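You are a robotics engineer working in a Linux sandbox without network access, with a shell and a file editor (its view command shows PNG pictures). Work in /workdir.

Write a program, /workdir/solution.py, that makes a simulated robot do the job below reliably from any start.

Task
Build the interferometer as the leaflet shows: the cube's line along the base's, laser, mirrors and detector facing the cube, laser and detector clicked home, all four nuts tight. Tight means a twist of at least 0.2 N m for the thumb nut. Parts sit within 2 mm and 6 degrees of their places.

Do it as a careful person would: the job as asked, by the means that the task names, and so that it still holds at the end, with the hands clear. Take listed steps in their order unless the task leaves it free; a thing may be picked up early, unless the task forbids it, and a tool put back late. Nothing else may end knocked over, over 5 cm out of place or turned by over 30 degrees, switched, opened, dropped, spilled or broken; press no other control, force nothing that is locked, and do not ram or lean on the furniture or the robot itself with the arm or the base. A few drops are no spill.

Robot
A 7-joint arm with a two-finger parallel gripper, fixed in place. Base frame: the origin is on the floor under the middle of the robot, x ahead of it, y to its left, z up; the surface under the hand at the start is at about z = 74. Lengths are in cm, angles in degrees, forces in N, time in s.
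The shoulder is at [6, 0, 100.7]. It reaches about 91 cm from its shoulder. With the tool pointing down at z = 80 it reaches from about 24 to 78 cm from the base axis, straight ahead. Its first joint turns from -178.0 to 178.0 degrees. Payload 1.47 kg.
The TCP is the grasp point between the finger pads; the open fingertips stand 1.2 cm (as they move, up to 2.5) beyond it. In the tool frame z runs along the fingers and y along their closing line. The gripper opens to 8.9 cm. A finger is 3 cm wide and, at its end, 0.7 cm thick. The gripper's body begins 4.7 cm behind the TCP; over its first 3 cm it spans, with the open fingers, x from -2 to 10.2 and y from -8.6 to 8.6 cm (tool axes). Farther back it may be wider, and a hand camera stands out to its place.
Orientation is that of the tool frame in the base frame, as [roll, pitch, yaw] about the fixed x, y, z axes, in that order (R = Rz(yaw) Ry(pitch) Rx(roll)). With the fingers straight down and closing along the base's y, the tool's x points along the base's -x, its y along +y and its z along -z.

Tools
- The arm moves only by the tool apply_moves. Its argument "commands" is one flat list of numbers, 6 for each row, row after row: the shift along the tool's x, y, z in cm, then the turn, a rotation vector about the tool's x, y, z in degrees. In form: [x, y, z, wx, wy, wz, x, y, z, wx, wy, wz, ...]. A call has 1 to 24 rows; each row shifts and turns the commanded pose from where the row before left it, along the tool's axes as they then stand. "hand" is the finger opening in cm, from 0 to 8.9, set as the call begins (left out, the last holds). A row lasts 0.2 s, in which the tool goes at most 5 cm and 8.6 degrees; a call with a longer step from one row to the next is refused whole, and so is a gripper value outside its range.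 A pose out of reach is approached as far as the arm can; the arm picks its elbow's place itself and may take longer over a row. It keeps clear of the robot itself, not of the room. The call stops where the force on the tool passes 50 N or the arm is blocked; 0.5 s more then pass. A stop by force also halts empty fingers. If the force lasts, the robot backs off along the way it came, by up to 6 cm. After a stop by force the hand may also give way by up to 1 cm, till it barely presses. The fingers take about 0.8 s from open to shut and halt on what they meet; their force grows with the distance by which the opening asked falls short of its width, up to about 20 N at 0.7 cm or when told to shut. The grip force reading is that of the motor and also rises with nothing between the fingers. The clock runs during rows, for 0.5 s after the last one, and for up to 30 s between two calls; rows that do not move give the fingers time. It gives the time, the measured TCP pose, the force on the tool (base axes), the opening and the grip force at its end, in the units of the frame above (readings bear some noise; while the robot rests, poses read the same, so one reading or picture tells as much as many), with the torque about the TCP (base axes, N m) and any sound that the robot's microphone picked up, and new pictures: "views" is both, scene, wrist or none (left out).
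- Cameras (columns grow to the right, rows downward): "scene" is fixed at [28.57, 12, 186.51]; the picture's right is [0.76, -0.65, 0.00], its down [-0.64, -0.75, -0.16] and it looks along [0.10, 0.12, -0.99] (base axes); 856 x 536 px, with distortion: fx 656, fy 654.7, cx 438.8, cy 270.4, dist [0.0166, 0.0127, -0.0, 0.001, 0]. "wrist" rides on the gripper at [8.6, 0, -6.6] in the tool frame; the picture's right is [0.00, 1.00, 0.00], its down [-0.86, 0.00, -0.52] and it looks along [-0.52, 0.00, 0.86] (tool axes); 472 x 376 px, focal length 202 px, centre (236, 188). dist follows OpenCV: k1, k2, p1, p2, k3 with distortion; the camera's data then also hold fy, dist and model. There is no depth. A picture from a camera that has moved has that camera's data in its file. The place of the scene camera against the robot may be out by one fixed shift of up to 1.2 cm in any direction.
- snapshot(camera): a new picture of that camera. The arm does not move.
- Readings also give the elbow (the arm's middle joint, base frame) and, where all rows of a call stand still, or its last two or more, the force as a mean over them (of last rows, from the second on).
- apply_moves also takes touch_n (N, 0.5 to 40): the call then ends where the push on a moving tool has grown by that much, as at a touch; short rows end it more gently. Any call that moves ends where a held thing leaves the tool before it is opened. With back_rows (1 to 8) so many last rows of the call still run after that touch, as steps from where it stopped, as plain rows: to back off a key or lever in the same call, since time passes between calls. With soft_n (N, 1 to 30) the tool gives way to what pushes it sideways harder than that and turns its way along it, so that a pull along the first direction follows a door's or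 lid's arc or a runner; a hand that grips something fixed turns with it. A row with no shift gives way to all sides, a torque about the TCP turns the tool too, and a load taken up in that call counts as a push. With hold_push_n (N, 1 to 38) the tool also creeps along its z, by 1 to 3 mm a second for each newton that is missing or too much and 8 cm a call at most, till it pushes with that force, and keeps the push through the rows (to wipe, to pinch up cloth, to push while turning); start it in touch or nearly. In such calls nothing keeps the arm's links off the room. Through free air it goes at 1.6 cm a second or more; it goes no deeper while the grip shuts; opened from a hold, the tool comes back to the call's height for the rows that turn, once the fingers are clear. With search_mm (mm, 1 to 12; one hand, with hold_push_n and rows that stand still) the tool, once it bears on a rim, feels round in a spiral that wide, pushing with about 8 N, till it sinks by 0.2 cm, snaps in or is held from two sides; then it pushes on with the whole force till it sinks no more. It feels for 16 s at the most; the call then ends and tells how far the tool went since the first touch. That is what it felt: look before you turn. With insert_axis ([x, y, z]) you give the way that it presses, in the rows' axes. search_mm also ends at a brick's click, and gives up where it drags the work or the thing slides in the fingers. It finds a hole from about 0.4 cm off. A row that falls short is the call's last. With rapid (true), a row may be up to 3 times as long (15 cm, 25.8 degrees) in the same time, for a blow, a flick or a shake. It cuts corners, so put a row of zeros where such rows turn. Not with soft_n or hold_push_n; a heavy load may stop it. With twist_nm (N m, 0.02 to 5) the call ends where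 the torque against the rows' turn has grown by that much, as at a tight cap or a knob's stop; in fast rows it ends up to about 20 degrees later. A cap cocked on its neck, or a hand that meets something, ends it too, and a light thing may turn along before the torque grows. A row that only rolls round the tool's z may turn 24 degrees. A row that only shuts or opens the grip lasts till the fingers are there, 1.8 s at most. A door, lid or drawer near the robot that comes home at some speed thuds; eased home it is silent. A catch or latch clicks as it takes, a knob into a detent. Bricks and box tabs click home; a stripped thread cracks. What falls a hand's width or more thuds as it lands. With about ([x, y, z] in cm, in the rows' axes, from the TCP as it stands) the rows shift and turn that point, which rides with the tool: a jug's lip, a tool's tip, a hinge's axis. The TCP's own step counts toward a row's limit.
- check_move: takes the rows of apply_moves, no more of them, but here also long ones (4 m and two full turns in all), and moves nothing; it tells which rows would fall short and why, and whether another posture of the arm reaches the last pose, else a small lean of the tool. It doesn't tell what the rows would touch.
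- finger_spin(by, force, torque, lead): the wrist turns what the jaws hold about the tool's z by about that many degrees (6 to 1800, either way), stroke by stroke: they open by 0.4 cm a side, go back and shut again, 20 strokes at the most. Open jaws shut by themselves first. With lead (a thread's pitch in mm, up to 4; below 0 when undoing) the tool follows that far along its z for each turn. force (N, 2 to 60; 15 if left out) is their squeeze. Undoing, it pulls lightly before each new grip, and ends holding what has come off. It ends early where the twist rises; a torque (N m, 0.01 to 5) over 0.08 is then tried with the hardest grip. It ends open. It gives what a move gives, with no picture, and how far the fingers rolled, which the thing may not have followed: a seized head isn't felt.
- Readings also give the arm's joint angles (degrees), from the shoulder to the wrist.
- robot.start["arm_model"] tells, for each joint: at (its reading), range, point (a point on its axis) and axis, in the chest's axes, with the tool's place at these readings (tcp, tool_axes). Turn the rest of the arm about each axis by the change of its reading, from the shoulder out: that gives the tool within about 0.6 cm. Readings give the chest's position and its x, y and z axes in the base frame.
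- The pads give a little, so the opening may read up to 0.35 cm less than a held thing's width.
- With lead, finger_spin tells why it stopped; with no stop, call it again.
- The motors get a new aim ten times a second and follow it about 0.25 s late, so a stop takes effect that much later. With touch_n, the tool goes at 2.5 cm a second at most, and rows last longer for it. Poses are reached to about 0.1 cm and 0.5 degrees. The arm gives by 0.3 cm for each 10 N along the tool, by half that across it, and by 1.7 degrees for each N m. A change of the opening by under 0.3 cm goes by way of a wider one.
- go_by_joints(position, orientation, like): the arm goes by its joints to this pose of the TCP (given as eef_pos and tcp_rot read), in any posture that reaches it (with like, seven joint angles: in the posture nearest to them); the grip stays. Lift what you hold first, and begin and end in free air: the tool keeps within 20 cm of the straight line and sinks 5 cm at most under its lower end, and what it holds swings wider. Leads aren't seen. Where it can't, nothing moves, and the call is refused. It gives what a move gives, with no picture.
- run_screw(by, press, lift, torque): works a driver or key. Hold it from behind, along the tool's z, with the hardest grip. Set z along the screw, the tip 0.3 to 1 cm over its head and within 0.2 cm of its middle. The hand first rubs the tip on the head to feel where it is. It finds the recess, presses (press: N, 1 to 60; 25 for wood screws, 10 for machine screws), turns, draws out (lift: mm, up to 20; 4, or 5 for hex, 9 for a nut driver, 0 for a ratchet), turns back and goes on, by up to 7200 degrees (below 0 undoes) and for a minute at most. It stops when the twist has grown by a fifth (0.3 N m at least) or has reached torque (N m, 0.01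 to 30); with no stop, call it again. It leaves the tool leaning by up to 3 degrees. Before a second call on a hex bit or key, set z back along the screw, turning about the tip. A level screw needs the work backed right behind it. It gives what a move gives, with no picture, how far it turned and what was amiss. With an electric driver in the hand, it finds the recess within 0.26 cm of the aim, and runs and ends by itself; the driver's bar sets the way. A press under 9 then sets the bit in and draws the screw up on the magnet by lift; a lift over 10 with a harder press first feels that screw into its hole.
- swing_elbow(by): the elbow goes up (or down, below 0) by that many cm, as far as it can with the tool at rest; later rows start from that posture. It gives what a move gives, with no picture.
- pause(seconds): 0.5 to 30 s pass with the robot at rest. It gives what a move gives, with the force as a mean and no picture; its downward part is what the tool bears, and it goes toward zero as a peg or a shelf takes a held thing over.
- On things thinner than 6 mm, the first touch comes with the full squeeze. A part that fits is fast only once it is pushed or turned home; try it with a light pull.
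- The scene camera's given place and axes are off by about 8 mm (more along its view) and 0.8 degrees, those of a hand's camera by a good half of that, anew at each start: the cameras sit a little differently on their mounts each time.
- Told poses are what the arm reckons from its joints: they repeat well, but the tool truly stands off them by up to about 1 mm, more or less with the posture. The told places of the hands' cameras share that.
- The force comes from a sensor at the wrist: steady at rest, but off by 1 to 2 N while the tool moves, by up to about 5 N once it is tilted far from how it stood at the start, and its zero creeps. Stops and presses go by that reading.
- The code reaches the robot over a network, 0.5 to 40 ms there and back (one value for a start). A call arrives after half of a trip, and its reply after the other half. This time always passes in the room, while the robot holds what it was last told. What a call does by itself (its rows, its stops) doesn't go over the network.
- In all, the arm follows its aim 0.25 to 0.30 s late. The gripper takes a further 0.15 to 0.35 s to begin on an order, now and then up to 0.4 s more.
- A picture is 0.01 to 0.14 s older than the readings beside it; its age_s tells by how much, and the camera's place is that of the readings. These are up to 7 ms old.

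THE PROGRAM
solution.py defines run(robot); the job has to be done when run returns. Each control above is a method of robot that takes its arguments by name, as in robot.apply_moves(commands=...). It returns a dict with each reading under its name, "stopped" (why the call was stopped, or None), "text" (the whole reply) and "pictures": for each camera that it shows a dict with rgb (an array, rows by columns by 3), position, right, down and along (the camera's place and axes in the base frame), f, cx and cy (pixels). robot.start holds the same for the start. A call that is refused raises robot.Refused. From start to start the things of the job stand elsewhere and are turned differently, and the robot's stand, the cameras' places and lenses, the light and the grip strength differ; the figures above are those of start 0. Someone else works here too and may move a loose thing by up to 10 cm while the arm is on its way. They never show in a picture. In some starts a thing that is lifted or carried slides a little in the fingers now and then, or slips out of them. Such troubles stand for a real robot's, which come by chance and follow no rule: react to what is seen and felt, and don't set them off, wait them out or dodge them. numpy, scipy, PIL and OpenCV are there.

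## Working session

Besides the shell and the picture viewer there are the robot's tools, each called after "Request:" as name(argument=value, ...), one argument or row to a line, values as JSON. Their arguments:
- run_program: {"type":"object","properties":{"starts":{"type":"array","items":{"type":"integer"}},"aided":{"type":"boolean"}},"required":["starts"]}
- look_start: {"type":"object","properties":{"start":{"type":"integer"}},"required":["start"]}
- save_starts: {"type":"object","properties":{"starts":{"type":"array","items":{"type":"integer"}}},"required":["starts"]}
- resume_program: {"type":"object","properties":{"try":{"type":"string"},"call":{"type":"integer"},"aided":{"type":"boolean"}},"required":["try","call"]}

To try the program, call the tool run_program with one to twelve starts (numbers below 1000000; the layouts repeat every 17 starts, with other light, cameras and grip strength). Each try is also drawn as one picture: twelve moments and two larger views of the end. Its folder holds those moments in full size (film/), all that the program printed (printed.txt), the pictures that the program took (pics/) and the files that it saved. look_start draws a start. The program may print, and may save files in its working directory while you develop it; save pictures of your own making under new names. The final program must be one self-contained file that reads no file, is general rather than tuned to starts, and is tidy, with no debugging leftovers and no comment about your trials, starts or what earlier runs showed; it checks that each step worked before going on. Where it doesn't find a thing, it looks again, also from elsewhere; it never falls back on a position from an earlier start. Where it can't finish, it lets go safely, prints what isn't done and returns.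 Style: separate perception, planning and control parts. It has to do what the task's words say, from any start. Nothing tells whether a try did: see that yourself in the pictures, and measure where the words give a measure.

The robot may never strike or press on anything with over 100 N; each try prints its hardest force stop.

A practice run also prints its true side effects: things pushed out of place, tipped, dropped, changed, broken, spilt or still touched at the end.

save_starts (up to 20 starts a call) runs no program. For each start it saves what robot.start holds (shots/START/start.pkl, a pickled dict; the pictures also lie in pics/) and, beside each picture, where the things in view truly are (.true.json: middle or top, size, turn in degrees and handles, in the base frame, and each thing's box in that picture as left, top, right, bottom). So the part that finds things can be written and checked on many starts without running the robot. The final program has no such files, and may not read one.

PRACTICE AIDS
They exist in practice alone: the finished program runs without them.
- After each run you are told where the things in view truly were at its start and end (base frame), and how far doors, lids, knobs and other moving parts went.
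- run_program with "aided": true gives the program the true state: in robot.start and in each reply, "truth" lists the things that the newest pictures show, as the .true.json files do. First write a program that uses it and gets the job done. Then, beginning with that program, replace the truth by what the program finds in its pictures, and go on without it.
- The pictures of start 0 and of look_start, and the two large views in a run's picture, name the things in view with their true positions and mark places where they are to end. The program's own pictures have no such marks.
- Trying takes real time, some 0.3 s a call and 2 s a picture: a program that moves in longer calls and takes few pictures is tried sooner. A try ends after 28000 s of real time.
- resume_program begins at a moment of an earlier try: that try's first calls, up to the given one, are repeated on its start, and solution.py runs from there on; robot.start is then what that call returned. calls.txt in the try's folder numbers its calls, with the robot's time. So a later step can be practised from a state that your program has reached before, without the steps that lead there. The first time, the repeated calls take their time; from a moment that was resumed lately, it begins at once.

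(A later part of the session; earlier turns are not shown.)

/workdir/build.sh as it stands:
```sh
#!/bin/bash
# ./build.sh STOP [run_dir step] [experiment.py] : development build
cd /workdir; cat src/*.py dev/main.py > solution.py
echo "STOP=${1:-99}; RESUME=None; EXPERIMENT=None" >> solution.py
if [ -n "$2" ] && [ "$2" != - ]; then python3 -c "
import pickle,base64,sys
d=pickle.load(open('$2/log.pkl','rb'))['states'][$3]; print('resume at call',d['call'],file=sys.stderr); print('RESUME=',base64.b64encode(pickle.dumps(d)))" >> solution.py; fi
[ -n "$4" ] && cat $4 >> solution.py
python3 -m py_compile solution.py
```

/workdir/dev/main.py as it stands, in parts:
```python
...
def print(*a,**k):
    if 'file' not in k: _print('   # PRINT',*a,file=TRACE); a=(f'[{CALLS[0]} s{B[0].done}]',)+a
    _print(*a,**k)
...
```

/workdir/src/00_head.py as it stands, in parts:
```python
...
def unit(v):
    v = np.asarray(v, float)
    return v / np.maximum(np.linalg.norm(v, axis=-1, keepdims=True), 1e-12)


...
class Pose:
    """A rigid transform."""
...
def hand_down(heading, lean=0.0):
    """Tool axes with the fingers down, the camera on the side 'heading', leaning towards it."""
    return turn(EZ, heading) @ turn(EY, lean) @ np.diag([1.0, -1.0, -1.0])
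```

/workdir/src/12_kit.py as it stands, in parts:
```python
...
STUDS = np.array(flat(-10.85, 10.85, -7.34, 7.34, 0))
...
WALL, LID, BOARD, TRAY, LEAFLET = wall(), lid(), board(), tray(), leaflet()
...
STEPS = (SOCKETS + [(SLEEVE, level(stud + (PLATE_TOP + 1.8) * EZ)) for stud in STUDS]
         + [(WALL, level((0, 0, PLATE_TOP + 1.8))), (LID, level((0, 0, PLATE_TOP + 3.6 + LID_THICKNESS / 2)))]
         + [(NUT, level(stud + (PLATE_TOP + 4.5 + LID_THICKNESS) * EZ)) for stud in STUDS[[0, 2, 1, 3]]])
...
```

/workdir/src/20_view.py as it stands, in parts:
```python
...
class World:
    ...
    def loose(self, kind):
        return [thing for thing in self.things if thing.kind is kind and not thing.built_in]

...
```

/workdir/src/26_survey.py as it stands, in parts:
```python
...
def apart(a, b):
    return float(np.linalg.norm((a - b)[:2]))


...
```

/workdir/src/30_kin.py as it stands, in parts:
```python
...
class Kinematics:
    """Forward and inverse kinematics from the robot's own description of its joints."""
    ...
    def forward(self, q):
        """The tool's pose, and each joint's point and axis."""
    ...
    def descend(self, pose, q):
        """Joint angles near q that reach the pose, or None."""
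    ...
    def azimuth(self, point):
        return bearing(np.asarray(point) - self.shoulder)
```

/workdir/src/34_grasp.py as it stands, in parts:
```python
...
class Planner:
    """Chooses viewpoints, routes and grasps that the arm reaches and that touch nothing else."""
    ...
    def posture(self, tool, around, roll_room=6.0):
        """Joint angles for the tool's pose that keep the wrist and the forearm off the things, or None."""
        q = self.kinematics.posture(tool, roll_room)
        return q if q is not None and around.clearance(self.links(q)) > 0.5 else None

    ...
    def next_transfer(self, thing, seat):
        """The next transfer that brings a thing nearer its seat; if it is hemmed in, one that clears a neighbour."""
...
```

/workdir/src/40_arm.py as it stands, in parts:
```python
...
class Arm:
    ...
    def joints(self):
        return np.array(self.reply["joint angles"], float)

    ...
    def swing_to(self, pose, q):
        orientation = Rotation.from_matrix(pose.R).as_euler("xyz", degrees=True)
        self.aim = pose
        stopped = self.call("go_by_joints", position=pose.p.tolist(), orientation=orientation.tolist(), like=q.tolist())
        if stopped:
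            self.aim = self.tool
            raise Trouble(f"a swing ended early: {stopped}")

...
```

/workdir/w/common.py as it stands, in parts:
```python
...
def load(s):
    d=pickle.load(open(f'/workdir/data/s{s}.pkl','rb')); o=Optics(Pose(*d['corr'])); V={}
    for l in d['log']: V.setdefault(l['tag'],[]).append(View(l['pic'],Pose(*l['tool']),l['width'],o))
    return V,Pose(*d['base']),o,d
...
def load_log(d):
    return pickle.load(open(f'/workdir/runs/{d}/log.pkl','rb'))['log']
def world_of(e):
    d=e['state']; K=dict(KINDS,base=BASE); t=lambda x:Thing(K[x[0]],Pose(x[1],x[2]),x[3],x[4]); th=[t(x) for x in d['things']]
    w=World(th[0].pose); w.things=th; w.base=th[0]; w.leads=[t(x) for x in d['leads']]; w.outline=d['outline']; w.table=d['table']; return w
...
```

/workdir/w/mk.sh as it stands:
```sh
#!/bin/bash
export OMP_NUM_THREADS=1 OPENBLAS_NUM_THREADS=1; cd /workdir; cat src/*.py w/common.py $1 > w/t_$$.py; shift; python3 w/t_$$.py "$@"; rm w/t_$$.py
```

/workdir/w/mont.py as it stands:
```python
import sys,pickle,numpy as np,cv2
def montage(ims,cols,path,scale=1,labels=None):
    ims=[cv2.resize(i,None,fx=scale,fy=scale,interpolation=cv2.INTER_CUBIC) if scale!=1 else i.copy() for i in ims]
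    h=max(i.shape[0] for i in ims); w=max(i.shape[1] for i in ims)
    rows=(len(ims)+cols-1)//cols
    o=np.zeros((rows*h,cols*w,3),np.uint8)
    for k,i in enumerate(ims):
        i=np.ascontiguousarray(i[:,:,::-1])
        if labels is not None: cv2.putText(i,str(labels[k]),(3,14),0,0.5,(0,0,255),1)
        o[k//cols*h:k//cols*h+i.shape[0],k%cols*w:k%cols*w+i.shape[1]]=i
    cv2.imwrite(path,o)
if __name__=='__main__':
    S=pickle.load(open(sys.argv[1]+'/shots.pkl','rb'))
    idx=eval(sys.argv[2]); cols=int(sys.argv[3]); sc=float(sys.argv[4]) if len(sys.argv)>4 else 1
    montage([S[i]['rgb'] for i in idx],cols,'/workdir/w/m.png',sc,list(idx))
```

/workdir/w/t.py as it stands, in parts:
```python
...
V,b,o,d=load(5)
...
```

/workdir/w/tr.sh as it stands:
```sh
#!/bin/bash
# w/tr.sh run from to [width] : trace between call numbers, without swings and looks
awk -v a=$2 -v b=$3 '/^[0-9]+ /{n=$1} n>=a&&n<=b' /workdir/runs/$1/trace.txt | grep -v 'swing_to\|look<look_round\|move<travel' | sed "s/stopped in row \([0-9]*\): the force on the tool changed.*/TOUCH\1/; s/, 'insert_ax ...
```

```bash
cd /workdir && grep -v "match\|# hand\|# base" runs/013_start22/trace.txt | awk '/^[0-9]+ /{n=$1} n>=1038&&n<=1058' | cut -c1-260; grep -B3 "fell short" runs/013_start24/trace.txt | cut -c1-330
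```

```text
1038 2130 swing_to<swing_along<travel  0 [81.37, 3.95, 80.69] e [-0.01, -0.0, -0.07] [0.0, 0.1, 0.2] F [-0.1, 0.2, -0.1] [-0.03, -0.03, 0.02] w 8.83 
1039 2131 look<look<pick {'views': 'wrist'} 1 [81.39, 3.93, 80.73] e [0.01, -0.02, -0.03] [0.0, -0.1, 0.1] F [0.18, 0.18, 0.06] [-0.01, 0.03, 0.03] w 8.83 
   # last look [ 0.02 -0.02  0.  ] 5.4 q1.05 e0.65
1040 2133 set_hand<pick<install {'hand': 3.5} 1 [81.39, 3.93, 80.73] e [0.01, -0.02, -0.03] [0.0, -0.0, 0.1] F [0.27, 0.16, 0.09] [-0.04, 0.01, 0.02] w 3.48 
1041 2135 glide<pick<install {'touch_n': 5} 8 [82.07, 4.51, 76.88] e [0.03, 0.05, 0.04] [0.1, -0.1, 0.1] F [0.4, -0.1, 0.4] [0.01, 0.06, 0.03] w 3.48 
1042 2136 set_hand<pick<install {'hand': 0.0} 1 [82.03, 4.49, 76.95] e [-0.01, 0.03, 0.11] [0.0, -0.2, 0.1] F [0.3, 0.44, 0.63] [-0.02, 0.02, 0.02] w 2.49 
   # closed 2.49 2.5 28.0 [0.3, 1.0, 1.5]
1043 2137 look<look<pick {'views': 'wrist'} 1 [82.03, 4.49, 76.95] e [-0.01, 0.03, 0.11] [0.0, -0.2, 0.1] F [0.56, 0.98, 1.54] [0.0, 0.03, 0.02] w 2.49 
1044 2139 glide<move<lift {'touch_n': 7} 5 [82.02, 4.39, 79.39] e [-0.02, -0.07, 0.05] [0.0, -0.1, 0.1] F [0.1, 0.1, -0.6] [-0.01, 0.0, 0.02] w 2.49 
1045 2140 glide<move<travel  3 [82.01, 4.3, 83.9] e [-0.01, -0.09, 0.01] [0.1, -0.0, 0.0] F [0.4, 0.2, -0.2] [-0.04, 0.05, 0.02] w 2.49 
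   # PRINT Trying again: go_by_joints was refused: it found no way there; nothing moved.
1046 2141 set_hand<recover<install {'hand': 0.0} 1 [82.0, 4.33, 83.83] e [14.6, -16.01, -0.06] [33.4, -0.0, 156.6] F [0.28, 0.12, -0.51] [0.0, 0.04, 0.03] w 2.49 
1047 2142 glide<recover<install {'touch_n': 7} 1 [81.99, 4.35, 83.93] e [-0.01, 0.02, 0.05] [0.0, 0.0, 0.0] F [0.1, 0.1, -0.4] [-0.01, 0.02, 0.02] w 2.49 
1048 2143 glide<move<lift {'touch_n': 7} 5 [81.84, 4.28, 86.39] e [-0.16, -0.05, 0.01] [0.1, -0.0, 0.0] F [0.3, 0.2, -0.5] [-0.02, 0.05, 0.02] w 2.49 
   # PRINT Trying again: go_by_joints was refused: it found no way there; nothing moved.
1049 2144 set_hand<recover<install {'hand': 0.0} 1 [81.84, 4.31, 86.41] e [14.44, -16.03, 2.52] [33.5, 0.1, 156.6] F [0.22, 0.16, -0.59] [-0.02, 0.04, 0.02] w 2.49 
1050 2145 glide<move<lift {'touch_n': 7} 5 [81.82, 4.28, 86.86] e [-0.02, -0.03, -2.05] [0.0, 0.0, 0.0] F [0.4, 0.3, -0.3] [-0.04, 0.06, 0.02] w 2.49 out of reach, approached as far as the arm can: row 2 (row 2: the arm is stretched; short by 0.6 cm and 0.0 de
1051 2147 glide<move<lift {'touch_n': 7} 5 [81.57, 4.39, 88.84] e [-0.27, 0.08, -0.07] [0.2, -0.2, 0.0] F [0.3, 0.2, -0.4] [-0.03, 0.05, 0.02] w 2.49 
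   # PRINT Trying again: go_by_joints was refused: it found no way there; nothing moved.
1052 2148 set_hand<recover<install {'hand': 0.0} 1 [81.57, 4.38, 88.85] e [14.17, -15.96, 4.96] [33.8, 0.3, 156.6] F [0.41, 0.13, -0.47] [0.0, 0.06, 0.03] w 2.49 
1053 2149 glide<move<lift {'touch_n': 7} 5 [81.57, 4.38, 88.85] e [0.0, 0.0, -2.5] [0.0, 0.0, 0.0] F [0.3, 0.2, -0.5] [-0.02, 0.04, 0.02] w 2.49 out of reach, approached as far as the arm can: row 1 (row 1: the arm is stretched; short by 0.6 cm and 0.0 degrees
1054 2150 glide<move<lift {'touch_n': 7} 5 [81.36, 4.31, 90.87] e [-0.21, -0.07, -0.48] [0.1, -0.2, 0.1] F [0.0, 0.3, -0.5] [-0.04, -0.01, 0.02] w 2.49 out of reach, approached as far as the arm can: row 5 (row 5: the arm is stretched; short by 0.6 cm and 0.0 
   # PRINT Trying again: go_by_joints was refused: it found no way there; nothing moved.
1055 2151 set_hand<recover<install {'hand': 0.0} 1 [81.36, 4.31, 90.87] e [13.96, -16.03, 6.98] [34.1, 0.4, 156.6] F [0.13, 0.18, -0.48] [-0.04, 0.01, 0.01] w 2.49 
1056 2152 glide<move<lift {'touch_n': 7} 5 [81.22, 4.3, 91.83] e [-0.14, -0.01, -1.54] [0.1, -0.1, 0.0] F [0.3, 0.3, -0.6] [-0.03, 0.04, 0.02] w 2.49 out of reach, approached as far as the arm can: row 3 (row 3: the arm is stretched; short by 0.5 cm and 0.0 de
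1057 2153 glide<move<lift {'touch_n': 7} 4 [81.03, 4.34, 92.52] e [-0.33, 0.03, -0.85] [0.0, 0.0, 0.0] F [0.2, 0.2, -0.4] [-0.02, 0.03, 0.01] w 2.49 out of reach, approached as far as the arm can: row 3 (row 3: the arm is stretched; short by 0.5 cm and 0.0 deg
   # PRINT Trying again: a move ended early: it fell short.
1058 2154 set_hand<recover<install {'hand': 0.0} 1 [81.04, 4.35, 92.55] e [-0.32, 0.04, -0.82] [-0.0, -0.0, -0.1] F [0.19, 0.18, -0.53] [-0.01, 0.04, 0.02] w 2.49 
504 844 swing_to<swing_along<travel  0 [37.02, 74.54, 88.03] e [-0.0, 0.01, 0.05] [0.2, 0.1, 0.2] F [-1.0, -0.1, -0.1] [0.02, -0.12, -0.03] w 8.8 
505 845 glide<move<travel  6 [37.21, 74.84, 87.34] e [-1.66, -4.12, 5.35] [0.1, -0.1, 0.2] F [-1.0, 0.0, -0.1] [0.01, -0.12, -0.03] w 8.8 out of reach, approached as far as the arm can: row 1 (row 1: the arm is stretched; short by 0.6 cm and 0.0 degrees)
506 846 glide<move<travel  5 [37.16, 74.84, 87.27] e [-1.71, -4.12, 5.28] [0.1, 0.0, 0.0] F [-1.2, 0.0, 0.0] [-0.01, -0.15, -0.05] w 8.8 out of reach, approached as far as the arm can: row 1 (row 1: the arm is stretched; short by 1.3 cm and 0.0 degrees)
   # PRINT Trying again: a move ended early: it fell short.
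--
558 942 swing_to<swing_along<travel  0 [34.58, 71.94, 90.99] e [0.08, 0.0, 0.01] [-0.2, 0.2, -0.0] F [-1.1, 0.2, -0.1] [-0.02, -0.16, -0.05] w 8.84 
559 944 glide<move<travel  7 [34.85, 72.82, 89.68] e [-2.07, -5.21, 6.89] [-0.1, -0.2, -0.1] F [-1.0, -0.1, 0.3] [0.02, -0.12, -0.02] w 8.84 out of reach, approached as far as the arm can: row 2 (row 2: the arm is stretched; short by 1.4 cm and 0.0 degrees)
560 944 glide<move<travel  6 [34.97, 72.82, 89.43] e [-1.95, -5.21, 6.64] [-0.1, -0.2, -0.1] F [-1.1, 0.5, -0.3] [-0.05, -0.17, -0.07] w 8.84 out of reach, approached as far as the arm can: row 1 (row 1: the arm is stretched; short by 1.3 cm and 0.0 degrees)
   # PRINT Trying again: a move ended early: it fell short.
```

```bash
cd /workdir && cat > w/t1.py <<'E'
d=pickle.load(open('runs/013_start22/log.pkl','rb'))['states'][0]
def kin(run):
    d=pickle.load(open(f'runs/{run}/log.pkl','rb'))['states'][0]
    return Kinematics({'arm_model':d['arm_model'],'chest position':d['chest']})
K=kin('013_start22'); print(K.low,K.high)
for j4 in range(120,181,10):
    t,p,a=K.forward(np.array([0,30,0,j4,0,60,0.])); print(j4,round(np.linalg.norm(p[4]-p[1]),1),round(np.linalg.norm(p[5]-p[1]),1),end=' | ')
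print()
L=load_log('013_start22'); e=[e for e in L if e['call']==1043][0]; T=Pose(*e['tool'])
for p in ((82.03,4.49,76.95),(82,4.3,83.9),(81.84,4.28,86.39),(81.57,4.39,88.84),(81.03,4.34,92.52)):
    print(p,K.posture(Pose(p,T.R)))
K=kin('013_start24'); L=load_log('013_start24')
for e in L:
    if 495<e['call']<570: T=Pose(*e['tool']); print(e['call'],e['tag'],T.p,round(180-T.tilt),K.posture(T))
E
w/mk.sh w/t1.py; grep -h "out of reach" runs/013_*/trace.txt | cut -c1-60 | wc -l; grep -h "out of reach" runs/013_start22/trace.txt | head -5| cut -c1-330;  grep -v "match\|# hand\|# base" runs/013_start22/trace.txt | awk '/^[0-9]+ /{n=$1} n>=628&&n<=636' | cut -c1-300
```

```text
[-175. -116. -175.   -3. -175.  -95. -175.] [175. 118. 175. 181. 175. 178. 175.]
120 43.1 43.1 | 130 38.8 38.8 | 140 34.2 34.2 | 150 29.3 29.3 | 160 24.2 24.2 | 170 19.1 19.1 | 180 13.9 13.9 | 
(82.03, 4.49, 76.95) [  1.2   73.42   0.74  36.23   7.46  60.69 140.46]
(82, 4.3, 83.9) [  1.    69.51   0.59  32.08   7.19  68.7  141.33]
(81.84, 4.28, 86.39) [  0.96  69.14   0.55  28.71   7.07  72.43 141.76]
(81.57, 4.39, 88.84) None
(81.03, 4.34, 92.52) None
497 look_round<is_seated [51.58 52.79 82.7 ] 0 [ 49.14  56.73   0.01  54.21   0.14  69.02 149.8 ]
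499 look_round<inspect [41.4  67.66 88.5 ] 25 [ 62.4   47.38  -0.01  70.23  -0.14  37.4  150.1 ]
501 look_round<inspect [41.42 67.65 88.49] 25 [62.36 47.33  0.   70.39  0.04 37.17  0.12]
503 look_round<inspect [41.4  67.67 88.49] 25 [ 62.45  47.35  -0.03  70.35  -0.32  37.23 -99.72]
508 look_round<inspect [41.36 67.61 88.48] 25 [ 62.4   47.19  -0.01  70.65  -0.07  37.1  150.06]
510 look_round<inspect [41.37 67.64 88.49] 25 [62.39 47.31  0.   70.37  0.02 37.31  0.16]
512 look_round<inspect [41.39 67.61 88.49] 25 [  62.27   47.19    0.05   70.63    0.52   37.09 -100.4 ]
514 pick<install [35.88 68.26 81.82] 12 [ 63.57  63.77   0.75  45.44   9.24  63.   -53.15]
518 pick<install [35.53 69.08 77.92] 12 [ 64.07  70.63   0.86  39.2    9.25  62.68 -52.72]
530 look_round<inspect [40.12 67.01 88.59] 25 [  63.03   44.41   -0.01   75.27   -0.06   35.26 -100.07]
532 look_round<inspect [40.1  66.99 88.55] 25 [62.99 44.54  0.02 74.98  0.22 35.67 -0.27]
534 look_round<inspect [40.12 66.95 88.65] 25 [ 63.05  44.26  -0.03  75.41  -0.31  35.29 150.27]
536 pick<install [34.55 67.61 81.82] 12 [ 64.33  58.92   0.76  54.23   9.5   58.99 -53.03]
540 pick<install [34.21 68.4  77.92] 12 [ 64.84  64.2    0.88  51.11   9.56  56.85 -52.89]
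552 look_round<inspect [40.13 66.95 88.56] 25 [  62.98   44.38    0.01   75.31    0.08   35.36 -100.19]
554 look_round<inspect [40.03 66.96 88.6 ] 25 [63.14 44.25 -0.04 75.49 -0.41 35.25  0.28]
556 look_round<inspect [40.06 66.9  88.65] 25 [ 63.03  44.08  -0.01  75.74  -0.1   35.1  150.11]
562 look_round<inspect [40.06 66.93 88.62] 25 [  63.     44.29    0.02   75.31    0.18   35.57 -100.2 ]
564 look_round<inspect [40.08 66.86 88.59] 25 [63.   44.16 -0.   75.61 -0.03 35.32 -0.16]
566 look_round<inspect [40.08 66.92 88.57] 25 [ 63.    44.27   0.    75.48   0.05  35.31 149.86]
568 pick<install [43.08 63.89 82.81] 24 [  64.45   50.39   -2.05   71.98  -20.95   40.9  -126.28]
31
799 1383 glide<move<travel  6 [36.69, 64.86, 86.15] e [-1.47, -3.14, 4.35] [-0.1, 0.2, 0.1] F [0.8, -0.3, 0.3] [0.06, 0.13, 0.02] w 8.76 out of reach, approached as far as the arm can: row 2 (row 2: the arm is stretched; short by 0.4 cm and 0.0 degrees)
800 1383 glide<move<travel  4 [36.67, 64.9, 85.86] e [-1.49, -3.1, 4.06] [-0.1, 0.2, 0.1] F [0.3, -0.6, 0.2] [0.1, 0.06, 0.02] w 8.76 out of reach, approached as far as the arm can: row 1 (row 1: the arm is stretched; short by 1.1 cm and 0.0 degrees)
1050 2145 glide<move<lift {'touch_n': 7} 5 [81.82, 4.28, 86.86] e [-0.02, -0.03, -2.05] [0.0, 0.0, 0.0] F [0.4, 0.3, -0.3] [-0.04, 0.06, 0.02] w 2.49 out of reach, approached as far as the arm can: row 2 (row 2: the arm is stretched; short by 0.6 cm and 0.0 degrees)
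1053 2149 glide<move<lift {'touch_n': 7} 5 [81.57, 4.38, 88.85] e [0.0, 0.0, -2.5] [0.0, 0.0, 0.0] F [0.3, 0.2, -0.5] [-0.02, 0.04, 0.02] w 2.49 out of reach, approached as far as the arm can: row 1 (row 1: the arm is stretched; short by 0.6 cm and 0.0 degrees)
1054 2150 glide<move<lift {'touch_n': 7} 5 [81.36, 4.31, 90.87] e [-0.21, -0.07, -0.48] [0.1, -0.2, 0.1] F [0.0, 0.3, -0.5] [-0.04, -0.01, 0.02] w 2.49 out of reach, approached as far as the arm can: row 5 (row 5: the arm is stretched; short by 0.6 cm and 0.0 degrees)
628 1085 glide<move<lift {'touch_n': 7} 5 [42.2, 19.19, 80.73] e [0.02, 0.0, -0.01] [-0.2, 0.1, -0.1] F [0.4, -0.4, -0.2] [0.08, 0.08, 0.01] w 1.56 
629 1086 glide<move<travel  2 [42.2, 19.14, 83.85] e [0.0, -0.05, -0.04] [0.1, -0.0, 0.0] F [0.3, -0.3, -0.3] [0.05, 0.06, 0.02] w 1.56 
630 1088 swing_to<swing_along<travel  0 [35.01, 34.59, 86.21] e [0.81, -0.93, -0.07] [-0.4, -0.1, -3.2] F [-0.2, 0.2, 0.2] [0.01, 0.0, 0.02] w 0.0 stopped: the held thing left the tool; the commanded pose is now the measured one
   # PRINT Trying again: a swing ended early: the held thing left the tool; the commanded pose is now the measured one.
631 1089 set_hand<recover<install {'hand': 0.0} 1 [35.09, 34.45, 86.16] e [0.08, -0.14, -0.05] [0.0, -0.0, 0.1] F [0.35, -0.25, -0.07] [0.06, 0.08, 0.0] w 0.0 
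632 1090 glide<move<recover  1 [35.05, 34.5, 87.19] e [-0.04, 0.05, 0.03] [-0.0, 0.0, -0.1] F [0.4, -0.4, -0.2] [0.07, 0.07, 0.01] w 0.0 
633 1092 swing_to<swing_along<travel  0 [35.13, 34.45, 83.87] e [0.03, 0.02, -0.02] [0.3, -0.0, -0.0] F [0.4, -0.3, 0.2] [0.07, 0.08, 0.02] w 0.0 
634 1093 glide<move<travel  2 [35.15, 34.46, 83.02] e [0.05, 0.03, 0.93] [-0.1, 0.3, -0.1] F [-5.7, -7.9, 19.5] [0.03, 0.41, 0.12] w 0.0 
635 1094 glide<move<travel  1 [35.15, 34.45, 83.0] e [0.05, 0.02, 0.91] [-0.4, 0.6, -0.2] F [-9.3, -13.3, 36.0] [0.04, 0.65, 0.2] w 0.0 
   # PRINT Trying again: a move ended early: it fell short.
636 1095 glide<move<travel  1 [35.13, 34.45, 83.02] e [-0.02, 0.0, -0.87] [0.0, -0.3, -0.0] F [0.5, -1.8, 2.8] [0.07, 0.09, 0.03] w 0.0 
```

```bash
cd /workdir && for s in 17 20 21 22 23 24; do echo "== $s"; awk '/^[0-9]+ /{n=$1} /==== step/{printf "| %s%s ", $4, substr($5,1,3)} /# shift/{printf "%s ", $3} /PRINT/{if(p!=n-2&&p!=n-3&&p!=n-6)printf "P%s ", n; p=n} /searched/{printf "S "}' runs/013_start$s/trace.txt | sed 's/0\.\([0-9][0-9]\)/\1/g'; echo; done; grep -h -B2 "left the tool" runs/013_*/trace.txt | grep -v PRINT | cut -c1-130
```

```text
== 17
| 0cub 07 07 | 1mir P113 P142 P171 02 08 | 2mir P251 12 05 | 3det 04 01 | 4las 08 06 | 5len 02 05 | 6ape 01 03 | 7car P512 P531 
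== 20
| 0cub 07 11 | 1mir 02 02 | 2mir 02 03 | 3det 10 03 S | 4las 03 05 S | 5len 04 03 | 6ape 01 06 | 7car P330 P413 P498 P528 
== 21
| 0cub 02 02 | 1mir P84 03 02 | 2mir 17 18 S S P211 08 05 | 3det 03 05 | 4las 04 02 | 5len 02 03 | 6ape 05 06 S | 7car P396 P462 
== 22
| 0cub 04 07 | 1mir 05 02 | 2mir 07 05 | 3det 02 13 | 4las 05 04 S | 5len P245 P275 03 01 S | 6ape 02 01 | 7car P396 07 11 S | 8fil 05 07 | 9wav P541 02 04 S | 10sle P630 P635 02 04 | 11sle 05 07 | 12sle 03 07 | 13sle 01 01 | 14wal P800 11 12 S S P829 P857 P866 20 19 | 15lid 03 03 | 16nut 05 04 | 17nut 04 03 S | 18nut P1045 P1078 
== 23
| 0cub 02 02 | 1mir 05 05 | 2mir 01 01 | 3det 04 03 | 4las 03 03 S | 5len 10 05 | 6ape 05 03 | 7car P376 P430 
== 24
| 0cub 02 02 | 1mir 02 04 | 2mir 04 01 | 3det 02 06 S | 4las 02 04 | 5len 02 04 | 6ape 04 05 | 7car 03 02 | 8fil 04 02 | 9wav 04 05 | 10sle 03 03 | 11sle 01 01 S | 12sle 05 07 | 13sle 15 03 | 14wal P506 P560 13 04 | 15lid 02 03 | 16nut 02 01 | 17nut P942 
82 144 glide<move<lift {'touch_n': 7} 5 [45.41, 6.13, 79.86] e [-0.07, 0.0, 0.02] [0.0, -0.0, 0.1] F [0.1, -0.1, -0.4] [0.01, 0.03
83 145 glide<move<travel  3 [45.4, 6.15, 83.99] e [-0.01, 0.02, 0.0] [-0.0, 0.0, 0.0] F [0.0, -0.4, -0.5] [0.05, 0.0, 0.0] w 2.59 
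84 148 swing_to<swing_along<travel  0 [57.41, -2.68, 84.46] e [-4.06, 4.74, 0.47] [-0.2, -0.2, 42.0] F [0.0, -0.9, 0.0] [0.1, 0.02
--
394 673 glide<move<lift {'touch_n': 7} 5 [27.2, 27.89, 79.73] e [0.02, -0.02, 0.01] [0.1, -0.0, -0.1] F [0.2, -0.3, -0.2] [0.06, 0
395 674 glide<move<travel  3 [27.19, 27.92, 83.87] e [-0.01, 0.03, -0.02] [-0.0, 0.0, -0.0] F [0.0, -0.3, 0.1] [0.06, 0.01, 0.0] w
396 677 swing_to<swing_along<travel  0 [46.23, 39.85, 83.94] e [-0.33, -0.13, 0.05] [-0.1, -0.1, 2.4] F [0.3, -0.3, 0.1] [0.04, 0.
--
628 1085 glide<move<lift {'touch_n': 7} 5 [42.2, 19.19, 80.73] e [0.02, 0.0, -0.01] [-0.2, 0.1, -0.1] F [0.4, -0.4, -0.2] [0.08, 0
629 1086 glide<move<travel  2 [42.2, 19.14, 83.85] e [0.0, -0.05, -0.04] [0.1, -0.0, 0.0] F [0.3, -0.3, -0.3] [0.05, 0.06, 0.02] w
630 1088 swing_to<swing_along<travel  0 [35.01, 34.59, 86.21] e [0.81, -0.93, -0.07] [-0.4, -0.1, -3.2] F [-0.2, 0.2, 0.2] [0.01, 
--
855 1490 glide<move<lift {'touch_n': 7} 5 [25.72, 71.69, 80.46] e [0.02, -0.02, -0.03] [0.3, 0.1, 0.1] F [0.3, -0.5, -1.7] [0.14, 
856 1492 glide<move<travel  4 [25.72, 71.71, 87.9] e [0.0, 0.02, 0.01] [0.0, -0.0, -0.0] F [0.2, -0.7, -1.9] [0.18, 0.19, 0.04] w 
857 1494 swing_to<swing_along<travel  0 [40.08, 54.12, 89.53] e [-1.28, 26.49, 1.64] [-8.0, -0.2, 35.5] F [4.1, -1.9, 1.4] [0.21, 
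```

```bash
cd /workdir && w/tr.sh 013_start21 196 222 200 | grep -v "# match"; w/tr.sh 013_start22 812 830 200
```

```text
199 353 glide<move<aim {'touch_n': 8} 1 [67.26,-2.57,82.73] e [0,0.03,0.01] [0,0,-0.2] F [0.18,-0.22,-0.25] [0.01,0.04,-0.01] w 2.59 
200 354 look<look<check_grip {'views': 'wrist'} 1 [67.26,-2.57,82.73] e [0,0.03,0.01] [0.0,0.1,-0.2] F [0.19,-0.22,-0.27] [0.03,0.04,-0.01] w 2.59 
   # hand ['[0.04 0.01 0.02] [0.02 4.79 0.01] 0.49','[-0.19 -0.    0.42] [ 0.59  1.1  -0.54] 0.76']
   # shift 0.17 e0.76
   # base [ 0.03 -0.03 -0.  ] 0.04 e0.77
201 355 glide<move<aim  1 [67.21,-2.65,82.73] e [-0.03,-0.03,0.01] [0.0,0.1,-0.1] F [0.3,-0.2,-0.2] [0.01,0.04,0] w 2.59 
202 356 glide<move<aim {'touch_n': 8} 4 [67.24,-2.64,80.1] e [0.0,-0.02,-0.02] [0,0,-0.1] F [0.2,-0.2,-0.2] [0.02,0.02,0] w 2.59 
203 357 look<look<check_grip {'views': 'wrist'} 1 [67.25,-2.64,80.14] e [0.01,-0.02,0.02] [0,0,-0.1] F [0.16,-0.16,-0.22] [0.01,0.02,0] w 2.59 
   # hand ['[ 0.09  0.   -0.02] [0.01 4.79 0.01] 0.50','[-0.02 -0.05  0.26] [ 0.36 -1.96 -0.59] 0.68']
   # shift 0.18 e0.68
   # base [ 0. -0. -0.] -0.02 e0.77
204 358 glide<move<aim  1 [67.25,-2.64,80.13] e [0.02,-0.01,0.01] [0,0,-0.2] F [0.1,-0.1,-0.3] [0.0,0.02,-0.01] w 2.59 
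205 360 glide<lower_home<insert {'touch_n': 4} 13 [67.25,-2.64,79.4] e [0.02,-0.01,0.53] [0,0,-0.2] F [0.1,-0.1,0.5] [0.0,0.01,-0.01] w 2.59 TOUCH11
   # lowered [ 0.02 -0.01  0.28] [0.1,-0.1,0.5]
206 368 press<lower_home<insert {'hold_push_n': 8,'search_mm': 3} 3 [67.17,-2.64,79.42] e [-0.06,-0.01,0.02] [0.2,1.3,-0.5] F [-1.65,-0.08,7.25] [0.01,0,-0.01] w 2.59 the tool went since the first tou
207 369 glide<press<lower_home {'touch_n': 0.5} 3 [67.17,-2.64,79.42] e [0.0,0,0.3] [0.0,0,0] F [0.9,-0.1,0.5] [0.0,0.02,-0.01] w 2.59 TOUCH3
   # searched [-0.06 -0.01  0.3 ]
208 370 glide<lower_home<insert {'touch_n': 4} 6 [67.17,-2.64,79.42] e [0.0,0,0.55] [0.0,0,0] F [0.5,-0.2,0.7] [0.01,0.04,0] w 2.59 TOUCH4
   # lowered [-0.06 -0.01  0.3 ] [0.5,-0.2,0.7]
209 377 press<lower_home<insert {'hold_push_n': 8,'search_mm': 3} 3 [67.07,-2.65,79.43] e [-0.1,-0.01,0.01] [0.3,1.4,0.7] F [-1.95,-0.08,7.1] [0.0,0,0.01] w 2.59 the tool went since the first touch: [
210 378 glide<press<lower_home {'touch_n': 0.5} 3 [67.08,-2.65,79.42] e [0.01,0,0.29] [0.0,-0.1,0] F [0.8,-0.3,0.3] [0.02,0,0] w 2.59 TOUCH1
   # searched [-0.15 -0.02  0.3 ]
211 379 glide<lower_home<insert {'touch_n': 4} 6 [67.08,-2.64,79.42] e [0.01,0.01,0.55] [0.0,-0.1,0] F [0.3,-0.2,0.6] [0.02,0.04,-0.01] w 2.59 TOUCH4
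   # lowered [-0.15 -0.01  0.3 ] [0.3,-0.2,0.6]
   # PRINT Trying again: the mirror did not go into its place.
212 380 set_hand<recover<install {'hand': 0.0} 1 [67.08,-2.64,79.42] e [0.01,0.01,0] [0,-0.1,0.1] F [0.31,-0.21,0.56] [0.02,0.04,-0.01] w 2.59 
213 384 glide<recover<install {'touch_n': 7} 17 [66.99,-2.63,84.34] e [-0.09,0.01,-0.02] [0.0,0,-0.1] F [0.2,-0.1,-0.4] [0.0,0.03,-0.01] w 2.59 
214 386 glide<move<lift {'touch_n': 7} 5 [66.98,-2.69,86.88] e [-0.1,-0.05,0.02] [0.0,0,0] F [0.2,-0.2,-0.4] [0.01,0.03,-0.01] w 2.59 
217 391 glide<put_down<recover {'touch_n': 3} 6 [46.31,5.22,78.06] e [0.01,-0.02,-0.06] [0.0,0.1,-0.2] F [0.1,-0.4,-0.2] [0.04,0.01,-0.02] w 2.59 
218 393 glide<put_down<recover {'touch_n': 3} 18 [46.35,5.23,77.62] e [0.05,-0.01,1.3] [0.0,0.1,-0.2] F [0.1,-0.3,0.4] [0.02,0.04,-0.01] w 2.59 TOUCH8
   # put down [ 0.05 -0.01  0.3 ] [0.1,-0.3,0.4] TOUCH8
219 394 set_hand<let_go<put_down {'hand': 3.3} 1 [46.35,5.23,77.62] e [0.05,-0.01,0] [0.0,0.1,-0.2] F [0.16,-0.22,0.1] [0.01,0.03,-0.01] w 3.29 
220 396 glide<move<back_off  4 [46.34,5.24,79.6] e [-0.01,0.01,-0.02] [0,0.1,0] F [0.2,-0.2,-0.1] [0.03,0.05,-0.01] w 3.29 
221 396 glide<move<back_off  1 [46.25,5.2,81.62] e [-0.09,-0.03,0] [0,0.1,0] F [0.3,-0.1,0] [0.01,0.04,-0.02] w 3.29 
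812 1406 look<look<pick {'views': 'wrist'} 1 [26.23,58.18,77.8] e [-0.01,0,0.04] [0.0,0,-0.1] F [-0.34,-0.3,0.95] [0.2,0.05,0.19] w 0.32 
   # hand ['[-0.17  0.01 -0.14] [-0.1   0.11  0.38] 0.66','[-0.19 -0.02 -0.12] [0.54 3.72 0.75] 0.40']
813 1408 glide<move<lift {'touch_n': 7} 5 [26.23,58.19,80.22] e [-0.01,0.01,-0.04] [0,-0.1,0] F [0.2,-0.6,-1.5] [-0.01,0.16,0.01] w 0.32 
817 1414 glide<move<aim {'touch_n': 8} 1 [41.17,27.67,85.13] e [-0.01,0.09,-0.02] [-0.1,0.1,-0.1] F [0.32,-0.45,-1.6] [-0.05,0.18,0.03] w 0.32 
818 1414 look<look<check_grip {'views': 'wrist'} 1 [41.17,27.67,85.13] e [-0.01,0.09,-0.02] [-0.1,0.1,-0.1] F [0.28,-0.48,-1.6] [-0.05,0.17,0.03] w 0.32 
   # hand ['[-0.05  0.    0.09] [ 0.05 -0.26  0.21] 0.70','[-0.05  0.01  0.25] [-0.1   2.78  0.12] 0.48']
   # shift 0.11 e0.70
   # base [0.16 0.18 0.  ] 0.16 e0.72
819 1415 glide<move<aim  1 [41.28,27.67,85.18] e [-0.03,0.01,0.04] [0.2,-0.1,0.3] F [0.3,-0.4,-1.5] [-0.04,0.15,0.01] w 0.32 
820 1418 glide<move<aim {'touch_n': 8} 7 [41.28,27.65,80.07] e [-0.03,-0.01,0.03] [0.2,-0.1,0.3] F [0.3,-0.5,-1.5] [-0.03,0.15,0.02] w 0.32 
821 1419 look<look<check_grip {'views': 'wrist'} 1 [41.29,27.66,80.1] e [-0.02,0,0.06] [0.2,-0.1,0.3] F [0.25,-0.44,-1.56] [-0.02,0.16,0.01] w 0.32 
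   # hand ['[-0.07 -0.01 -0.02] [-0.04  0.81 -0.06] 0.52','[-0.8  -0.02  0.22] [0.25 3.07 0.01] 0.60']
   # shift 0.12 e0.52
   # base [ 0.01 -0.04  0.  ] -0.03 e0.57
822 1420 glide<move<aim  1 [41.12,27.77,80.11] e [-0.09,0.05,0.07] [-0.2,0,0.1] F [0.2,-0.7,-1.6] [0.01,0.15,0.01] w 0.32 
823 1422 glide<lower_home<insert {'touch_n': 4} 12 [41.2,27.71,79.52] e [-0.01,-0.01,0.63] [-0.1,0.1,0.1] F [0.2,-0.6,-0.8] [0.03,0.11,0.03] w 0.32 TOUCH10
   # lowered [-0.01 -0.01  0.38] [0.2,-0.6,-0.8]
824 1429 press<lower_home<insert {'hold_push_n': 8,'search_mm': 3} 3 [41.22,27.65,79.47] e [0.01,-0.07,-0.05] [-0.5,0.3,0.3] F [-1.4,-2.45,6.34] [-0.04,0.12,0.09] w 0.32 the tool went since the first 
825 1430 glide<press<lower_home {'touch_n': 0.5} 3 [41.21,27.68,79.5] e [-0.01,0.03,0.33] [0,-0.1,0.1] F [-0.2,0,-1.3] [0.01,0.14,0.09] w 0.32 TOUCH2
   # searched [-0.   -0.04  0.36]
826 1431 glide<lower_home<insert {'touch_n': 4} 7 [41.23,27.68,79.49] e [0.01,0.03,0.6] [0.0,0,0] F [-0.3,0.2,-1.2] [-0.01,0.18,0.14] w 0.32 TOUCH3
   # lowered [ 0.02 -0.04  0.35] [-0.3,0.2,-1.2]
827 1439 press<lower_home<insert {'hold_push_n': 8,'search_mm': 3} 3 [41.2,27.56,79.44] e [-0.02,-0.09,-0.05] [-0.5,-0.1,-0.3] F [-1.5,-1.15,6.35] [0.04,0.18,0.11] w 0.32 the tool went since the first
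828 1440 glide<press<lower_home {'touch_n': 0.5} 3 [41.2,27.56,79.44] e [0.0,0,0.3] [0.0,0,0] F [0.3,0,0.5] [-0.1,0.09,0.05] w 0.32 TOUCH2
   # searched [-0.01 -0.16  0.3 ]
829 1441 glide<lower_home<insert {'touch_n': 4} 6 [41.19,27.56,79.45] e [-0.01,0,0.56] [0.0,0,0] F [1.4,0.3,-1.9] [0.02,0.14,0.12] w 0.32 TOUCH4
   # lowered [-0.02 -0.16  0.31] [1.4,0.3,-1.9]
   # PRINT Trying again: the wall did not go into its place.
830 1442 set_hand<recover<install {'hand': 0.0} 1 [41.19,27.57,79.47] e [-0.01,0.01,0.02] [0.0,0,0] F [1.24,0.18,-1.77] [0.0,0.17,0.1] w 0.32 
```

```bash
cd /workdir && cat > w/t1.py <<'E'
def kin(run):
    d=pickle.load(open(f'runs/{run}/log.pkl','rb'))['states'][0]
    return Kinematics({'arm_model':d['arm_model'],'chest position':d['chest']})
import re
for run in ('013_start17','013_start22'):
    K=kin(run); L=load_log(run); lines=open(f'runs/{run}/trace.txt').read().split('\n'); last=None
    for i,l in enumerate(lines):
        if 'go_by_joints was refused' in l and 'While' not in l:
            n=lines[i+1]; 
            if not n[0].isdigit() or 'set_hand' not in n: continue
            c=int(n.split()[0]); v=[np.array(eval(x)) for x in re.findall(r'\[[-0-9., ]+\]',n)]
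            e=[e for e in L if e['call']<c][-1]
            if e['call']==last: continue
            last=e['call']; R=Pose(*e['tool']).R; a=Pose(v[0],R); b=Pose(v[0]-v[1],R@Rotation.from_rotvec(v[2],degrees=True).as_matrix().T)
            qa,qb=K.posture(a),K.posture(b)
            if qa is None or qb is None: print(c,qa,qb); continue
            P=np.array([K.forward(q)[0].p for q in np.linspace(qa,qb,30)]); dev=np.linalg.norm(np.cross(P-P[0],unit(P[-1]-P[0])),axis=1).max()
            print(run,c,qa.round(),qb.round(),'sink %.1f rise %.1f dev %.1f'%(min(a.p[2],b.p[2])-P[:,2].min(),P[:,2].max()-max(a.p[2],b.p[2]),dev), round(180-a.tilt),round(180-b.tilt),a.p,b.p)
E
w/mk.sh w/t1.py
```

```text
013_start17 114 [ 90. -16.   0. 154. -50.  50. -70.] [103.  11.  -7. 143.   1. -16.   1.] sink 3.2 rise -0.0 dev 5.3 36 42 [16.76 33.42 87.9 ] [ 1.16 54.88 87.97]
013_start17 143 [ 90. -16.   0. 154. -50.  50. -70.] [107.  11. -11. 143.   1. -15.   2.] sink 3.2 rise 0.0 dev 5.3 36 42 [16.83 33.44 87.99] [ 1.11 54.87 87.97]
013_start17 172 [ 90. -15.   0. 153. -50.  51. -70.] [106.  11. -11. 143.   2. -16.   2.] sink 3.3 rise -0.0 dev 5.4 36 42 [16.81 33.54 87.92] [ 1.12 54.86 87.97]
013_start17 513 [ 84.  31.  -2. 101. -40.  61. -58.] [ 101.   17.   -4.  129. -117.   29.  142.] sink -0.0 rise 2.4 dev 5.2 36 54 [25.63 52.56 83.91] [ 4.36 55.6  83.97]
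013_start22 246 [ 26. -11.  -1. 157.  64.  38.  58.] [  25.  -14.   -3.  167.  105.   41. -147.] sink 0.1 rise 0.0 dev 0.6 36 54 [34.24 22.33 83.8 ] [33.68 22.08 83.89]
013_start22 276 [ 27. -11.  -1. 158.  65.  37.  58.] [  26.  -14.   -3.  167.  107.   40. -147.] sink 0.1 rise 0.0 dev 0.6 36 54 [34.12 22.32 83.82] [33.64 22.09 83.89]
013_start22 542 [ 34.  -5.   1. 136.  41.  62.  57.] [ 89.  14.   3. 144.  -2. -31.  -0.] sink 5.5 rise 0.0 dev 9.6 36 54 [30.7  31.29 90.81] [ 3.99 56.6  90.89]
013_start22 1046 [  1.  70.   1.  32.   7.  69. 141.] [18. 57.  0. 51.  0. 84.  0.] sink 0.4 rise -0.0 dev 1.4 12 12 [82.    4.33 83.83] [67.4  20.34 83.89]
```

```bash
cd /workdir && cat > dev/e_sw.py <<'E'
def EXPERIMENT(b):
    arm=b.arm; K=arm.kinematics; a=arm.tool; q0=arm.joints; print('q',q0)
    if a.p[0]<20: g=Pose(a.p-[15.6,-21.46,-0.07],a.R@Rotation.from_rotvec([10.5,-60.9,-107.5],degrees=True).as_matrix().T)
    q1=K.posture(g); print('q1',q1)
    def go(p,q,tag):
        try: arm.swing_to(p,q); print(tag,'ok',arm.joints.round(),arm.reply['t']); return True
        except Trouble as t: print(tag,str(t)[:200]); return False
    rv=Rotation.from_matrix(a.R.T@g.R).as_rotvec(degrees=True); r=arm.robot.check_move(commands=np.r_[(g.p-a.p)@a.R,rv].tolist()); print(r['text'][:400])
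    if go(g,q1,'direct'): return
    for s in (0.9,0.8,0.6,0.4,0.2):
        q=q0+s*(q1-q0)
        if go(K.forward(q)[0],q,s): break
    for s in np.arange(s+0.1,1.01,0.1):
        q=q0+s*(q1-q0); go(K.forward(q)[0],q,round(s,1))
    b.world=None
E
./build.sh 99 runs/013_start17 1 dev/e_sw.py
```

```text
resume at call 69
```

Request:
resume_program(
  try="013_start17",
  call=113,
)

```text
start 17: the program ran to its end; ended at 209 s after 9 calls; force stops 0; side effects: ifm mirror is still touched; picture: runs/014_start17/film.png
truly, at the start (base frame, cm): beam splitter cube middle [22.3, 58.4, 75.1], turned 139.0 degrees; aperture slide middle [8.1, 54.6, 75.4], turned 159.0 degrees; lens slide middle [15.3, 36.9, 75.4], turned -31.0 degrees; mirror mount middle [35.1, 34.1, 74.9], turned -10.0 degrees; mirror mount middle [17.9, 33.5, 74.9], turned -135.0 degrees; wave plate slide middle [26.2, 42.4, 76.2], turned -16.0 degrees; filter slide middle [34.6, 41.4, 74.4], turned -169.0 degrees; drying cartridge middle [24.6, 50.1, 75.1], turned -45.0 degrees; housing wall middle [37.5, 53.0, 75.8], turned -50.0 degrees; clear lid middle [73.0, 14.3, 75.3], turned -49.0 degrees; corner sleeve middle [32.3, 24.5, 75.8], turned -38.0 degrees; corner sleeve middle [63.1, 35.8, 75.8], turned 38.0 degrees; corner sleeve middle [55.4, 3.7, 76.2], turned -71.0 degrees; corner sleeve middle [69.7, -13.7, 75.8], turned -172.0 degrees; laser module middle [20.8, 44.9, 76.1], turned -142.0 degrees; detector module middle [39.5, 22.5, 75.4], turned -83.0 degrees
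truly, at the end (base frame, cm): beam splitter cube middle [52.4, 27.5, 76.9], turned -45.0 degrees; aperture slide middle [8.1, 54.6, 75.4], turned 159.0 degrees; lens slide middle [15.3, 36.9, 75.4], turned -31.0 degrees; mirror mount middle [13.6, 63.8, 75.4], turned -162.0 degrees; mirror mount middle [1.0, 57.5, 86.4], turned 94.0 degrees; wave plate slide middle [26.2, 42.4, 76.2], turned -16.0 degrees; filter slide middle [34.6, 41.4, 74.4], turned -169.0 degrees; drying cartridge middle [24.6, 50.1, 75.1], turned -45.0 degrees; housing wall middle [37.5, 53.0, 75.8], turned -50.0 degrees; clear lid middle [73.0, 14.3, 75.3], turned -49.0 degrees; corner sleeve middle [32.3, 24.5, 75.8], turned -38.0 degrees; corner sleeve middle [63.1, 35.8, 75.8], turned 38.0 degrees; corner sleeve middle [55.4, 3.7, 76.2], turned -71.0 degrees; corner sleeve middle [69.7, -13.7, 75.8], turned -172.0 degrees; laser module middle [20.8, 44.9, 76.1], turned -142.0 degrees; detector module middle [39.5, 22.5, 75.4], turned -83.0 degrees
[69 s1] q [ 89.4 -16.    0.8 154.  -49.9  50.2 -70.3]
[69 s1] q1 [102.58  11.17  -7.11 142.62   0.92 -15.8    1.44]
[69 s1] every row is in reach
[69 s1] direct go_by_joints was refused: it found no way there; nothing moved
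[69 s1] 0.9 go_by_joints was refused: it found no way there; nothing moved
[69 s1] 0.8 go_by_joints was refused: it found no way there; nothing moved
[70 s1] 0.6 ok [ 91.   0.   2. 147. -19.  10. -28.] 205.5
[71 s1] 0.7 ok [ 91.   3.   2. 146. -16.   4. -19.] 206.4
[72 s1] 0.8 ok [ 93.   6.   0. 144. -16.  -2.  -7.] 207.3
[73 s1] 0.9 ok [102.   8.  -8. 143. -13.  -9.   2.] 208.3
[74 s1] 1.0 ok [106.  11. -12. 142.  -6. -16.   7.] 209.4
[74] ==== end t 209 real 134
```

```bash
cd /workdir && grep "# plan\|==== step" runs/013_start24/trace.txt | tail -8 | cut -c1-100; cat > w/t1.py <<'E'
for s in range(17):
    V,b,o,d=load(s); K=Kinematics(d['start']); far=max(b(STUDS),key=lambda p:apart(p,K.shoulder)); near=min(b(STUDS),key=lambda p:apart(p,K.shoulder)); out=[]
    for z in (82.2,84,86):
        T=Pose([*far[:2],z],hand_down(K.azimuth(far))); q=K.descend(T,np.array([K.azimuth(far),50,0,60,0,70,0.])); out.append(None if q is None else round(q[3]))
    print(s,K.shoulder.round(1),'r %.1f %.1f'%(apart(near,K.shoulder),apart(far,K.shoulder)),out)
E
w/mk.sh w/t1.py
```

```text
   # plan nut False lean 0 t0 w2.5/3.5 m0.94 [0.   0.   1.84]
   # plan nut False lean 0 t0 w2.5/3.5 m0.94 [0.   0.   1.84]
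   # plan nut False lean 0 t0 w2.5/3.5 m0.94 [0.   0.   1.84]
   # plan nut False lean 0 t0 w2.5/3.5 m0.94 [0.   0.   1.84]
   # plan nut False lean 0 t0 w2.5/3.5 m0.94 [0.   0.   1.84]
   # plan nut False lean 0 t0 w2.5/3.5 m0.94 [0.   0.   1.84]
   # plan nut False lean 0 t0 w2.5/3.5 m0.94 [0.   0.   1.84]
   # plan nut False lean 0 t0 w2.5/3.5 m0.94 [0.   0.   1.84]
0 [  6.   -0.  100.7] r 44.8 63.4 [83, 82, 81]
1 [  6.   -0.  100.7] r 50.1 68.1 [64, 63, 61]
2 [  6.   -0.  100.7] r 45.4 61.5 [90, 89, 88]
3 [  6.    0.  100.7] r 33.1 52.1 [116, 115, 114]
4 [  6.    0.  100.7] r 49.3 63.7 [82, 81, 80]
5 [  6.   -0.  100.7] r 45.5 61.9 [88, 88, 87]
6 [  6.    0.  100.7] r 44.6 58.9 [98, 97, 96]
7 [  6.    0.  100.7] r 55.2 71.6 [39, 36, 31]
8 [  6.    0.  100.7] r 33.0 52.3 [115, 114, 113]
9 [  6.    0.  100.7] r 40.2 60.7 [92, 91, 90]
10 [  6.   -0.  100.7] r 45.9 60.7 [92, 92, 91]
11 [  6.   -0.  100.7] r 50.0 68.1 [64, 63, 61]
12 [  6.   -0.  100.7] r 45.2 61.9 [88, 88, 87]
13 [  6.    0.  100.7] r 40.3 57.1 [103, 102, 101]
14 [  6.    0.  100.7] r 41.3 55.8 [106, 106, 105]
15 [  6.    0.  100.7] r 41.2 55.6 [107, 106, 105]
16 [  6.   -0.  100.7] r 45.2 61.9 [88, 88, 86]
```

```bash
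cd /workdir && cat >> w/common.py <<'E'
def kin_of(run):
    d=pickle.load(open(f'/workdir/runs/{run}/log.pkl','rb'))['states'][0]
    return Kinematics({'arm_model':d['arm_model'],'chest position':d['chest']})
E
cat > w/t1.py <<'E'
K=kin_of('013_start24'); L=load_log('013_start24')
for c,(ps,pg) in ((508,((37.02,74.54,88.03),(38.87,78.96,81.99))),):
    e=[e for e in L if e['call']==c][0]; W=world_of(e); P=Planner(K,W); th=W.loose(WALL)[0]; tr=P.next_transfer(th,STEPS[14][1]); T=th.pose@tr.grasp.tool
    print(tr.final,T.p,180-T.tilt,[K.posture(Pose(p,T.R)) for p in (ps,pg,T.p)])
E
w/mk.sh w/t1.py; w/tr.sh 013_start24 503 529 170 | grep -v match
```

```text
True [40.92 79.84 78.67] 34.00000001460327 [array([ 74.23,  69.36,  -2.44,  32.85, -27.77,  58.  ,  61.26]), None, None]
   # large wall [-0.05 -0.01  0.01] q0.35 e0.59
   # plan wall True lean 34 t0 w0.4/1.4 m-0.15 [-0.17  7.7   2.87]
   # PRINT Trying again: a move ended early: it fell short.
   # large wall [0. 0. 0.] q0.34 e0.58
   # plan wall False lean 12 t0 w0.4/1.4 m1.47 [-9.4  -0.11  2.06]
514 861 look<look<pick {'views': 'wrist'} 1 [35.88,68.26,81.82] e [0.01,0,0.04] [-0.3,0,-0.1] F [-0.7,0.66,-0.43] [-0.09,-0.09,-0.02] w 8.8 
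   # last look [0.02 0.01 0.01] 0.0 q0.88 e0.69
515 863 set_hand<pick<install {'hand': 1.4} 1 [35.89,68.29,81.77] e [0.02,0.03,-0.01] [0.1,-0.2,0] F [-0.66,0.62,-0.48] [-0.07,-0.09,-0.02] w 1.44 
516 865 glide<pick<install {'touch_n': 5} 8 [35.53,69.07,77.92] e [-0.01,0.05,0.06] [0.1,-0.1,0] F [-0.8,0.5,0] [-0.06,-0.11,-0.03] w 1.44 
517 866 set_hand<pick<install {'hand': 0.0} 1 [35.53,69.08,77.92] e [-0.01,0.06,0.06] [0.1,-0.1,0] F [-0.86,0.63,-0.31] [-0.12,-0.11,-0.04] w 0.32 
   # closed 0.32 0.4 25.4 [-1.1,0.6,-0.2]
518 867 look<look<pick {'views': 'wrist'} 1 [35.53,69.08,77.92] e [-0.01,0.06,0.06] [0.1,-0.1,0] F [-1.07,0.64,-0.32] [0.01,-0.08,0.01] w 0.32 
   # hand ['[-0.05  0.01  0.03] [-0.03 -0.5  -0.02] 0.91','[ 0.03  0.02 -0.19] [-0.22  0.81 -0.24] 0.77']
519 869 glide<move<lift {'touch_n': 7} 5 [35.54,68.94,80.33] e [0.0,-0.08,-0.03] [0.3,0.1,0] F [-0.6,0.8,-2.6] [-0.17,0.1,-0.02] w 0.32 
523 875 glide<put_down<install {'touch_n': 3} 6 [34.21,68.42,78.53] e [0.04,0,-0.12] [0,-0.2,0] F [-0.6,0.8,-2.7] [-0.16,0.1,-0.01] w 0.32 
524 878 glide<put_down<install {'touch_n': 3} 18 [34.2,68.45,77.94] e [0.03,0.03,1.09] [-0.2,-0.1,-0.1] F [-0.7,0.3,-1.4] [-0.07,0.02,-0.03] w 0.32 TOUCH11
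   # put down [0.04 0.04 0.13] [-0.7,0.3,-1.4] TOUCH11
525 880 set_hand<let_go<put_down {'hand': 1.1} 1 [34.15,68.43,77.96] e [-0.02,0.01,0.02] [-0.2,-0.1,-0.1] F [-0.74,0.24,-0.38] [-0.01,-0.11,-0.04] w 1.08 
526 881 glide<move<back_off  4 [34.37,67.98,79.84] e [0.06,-0.07,-0.08] [0,0,0.1] F [-0.9,0.5,-0.3] [-0.06,-0.12,-0.03] w 1.08 
527 882 glide<move<back_off  1 [34.54,67.65,81.83] e [0.08,-0.02,-0.04] [0.0,0,0] F [-0.7,0.8,-0.2] [-0.1,-0.09,-0.03] w 1.08 
529 886 set_hand<look_round<inspect {'hand': 8.8} 1 [40.12,67.01,88.59] e [0.01,0.01,-0.01] [0,0,-0.1] F [-0.95,0.37,-0.36] [-0.04,-0.14,-0.08] w 8.8 
```

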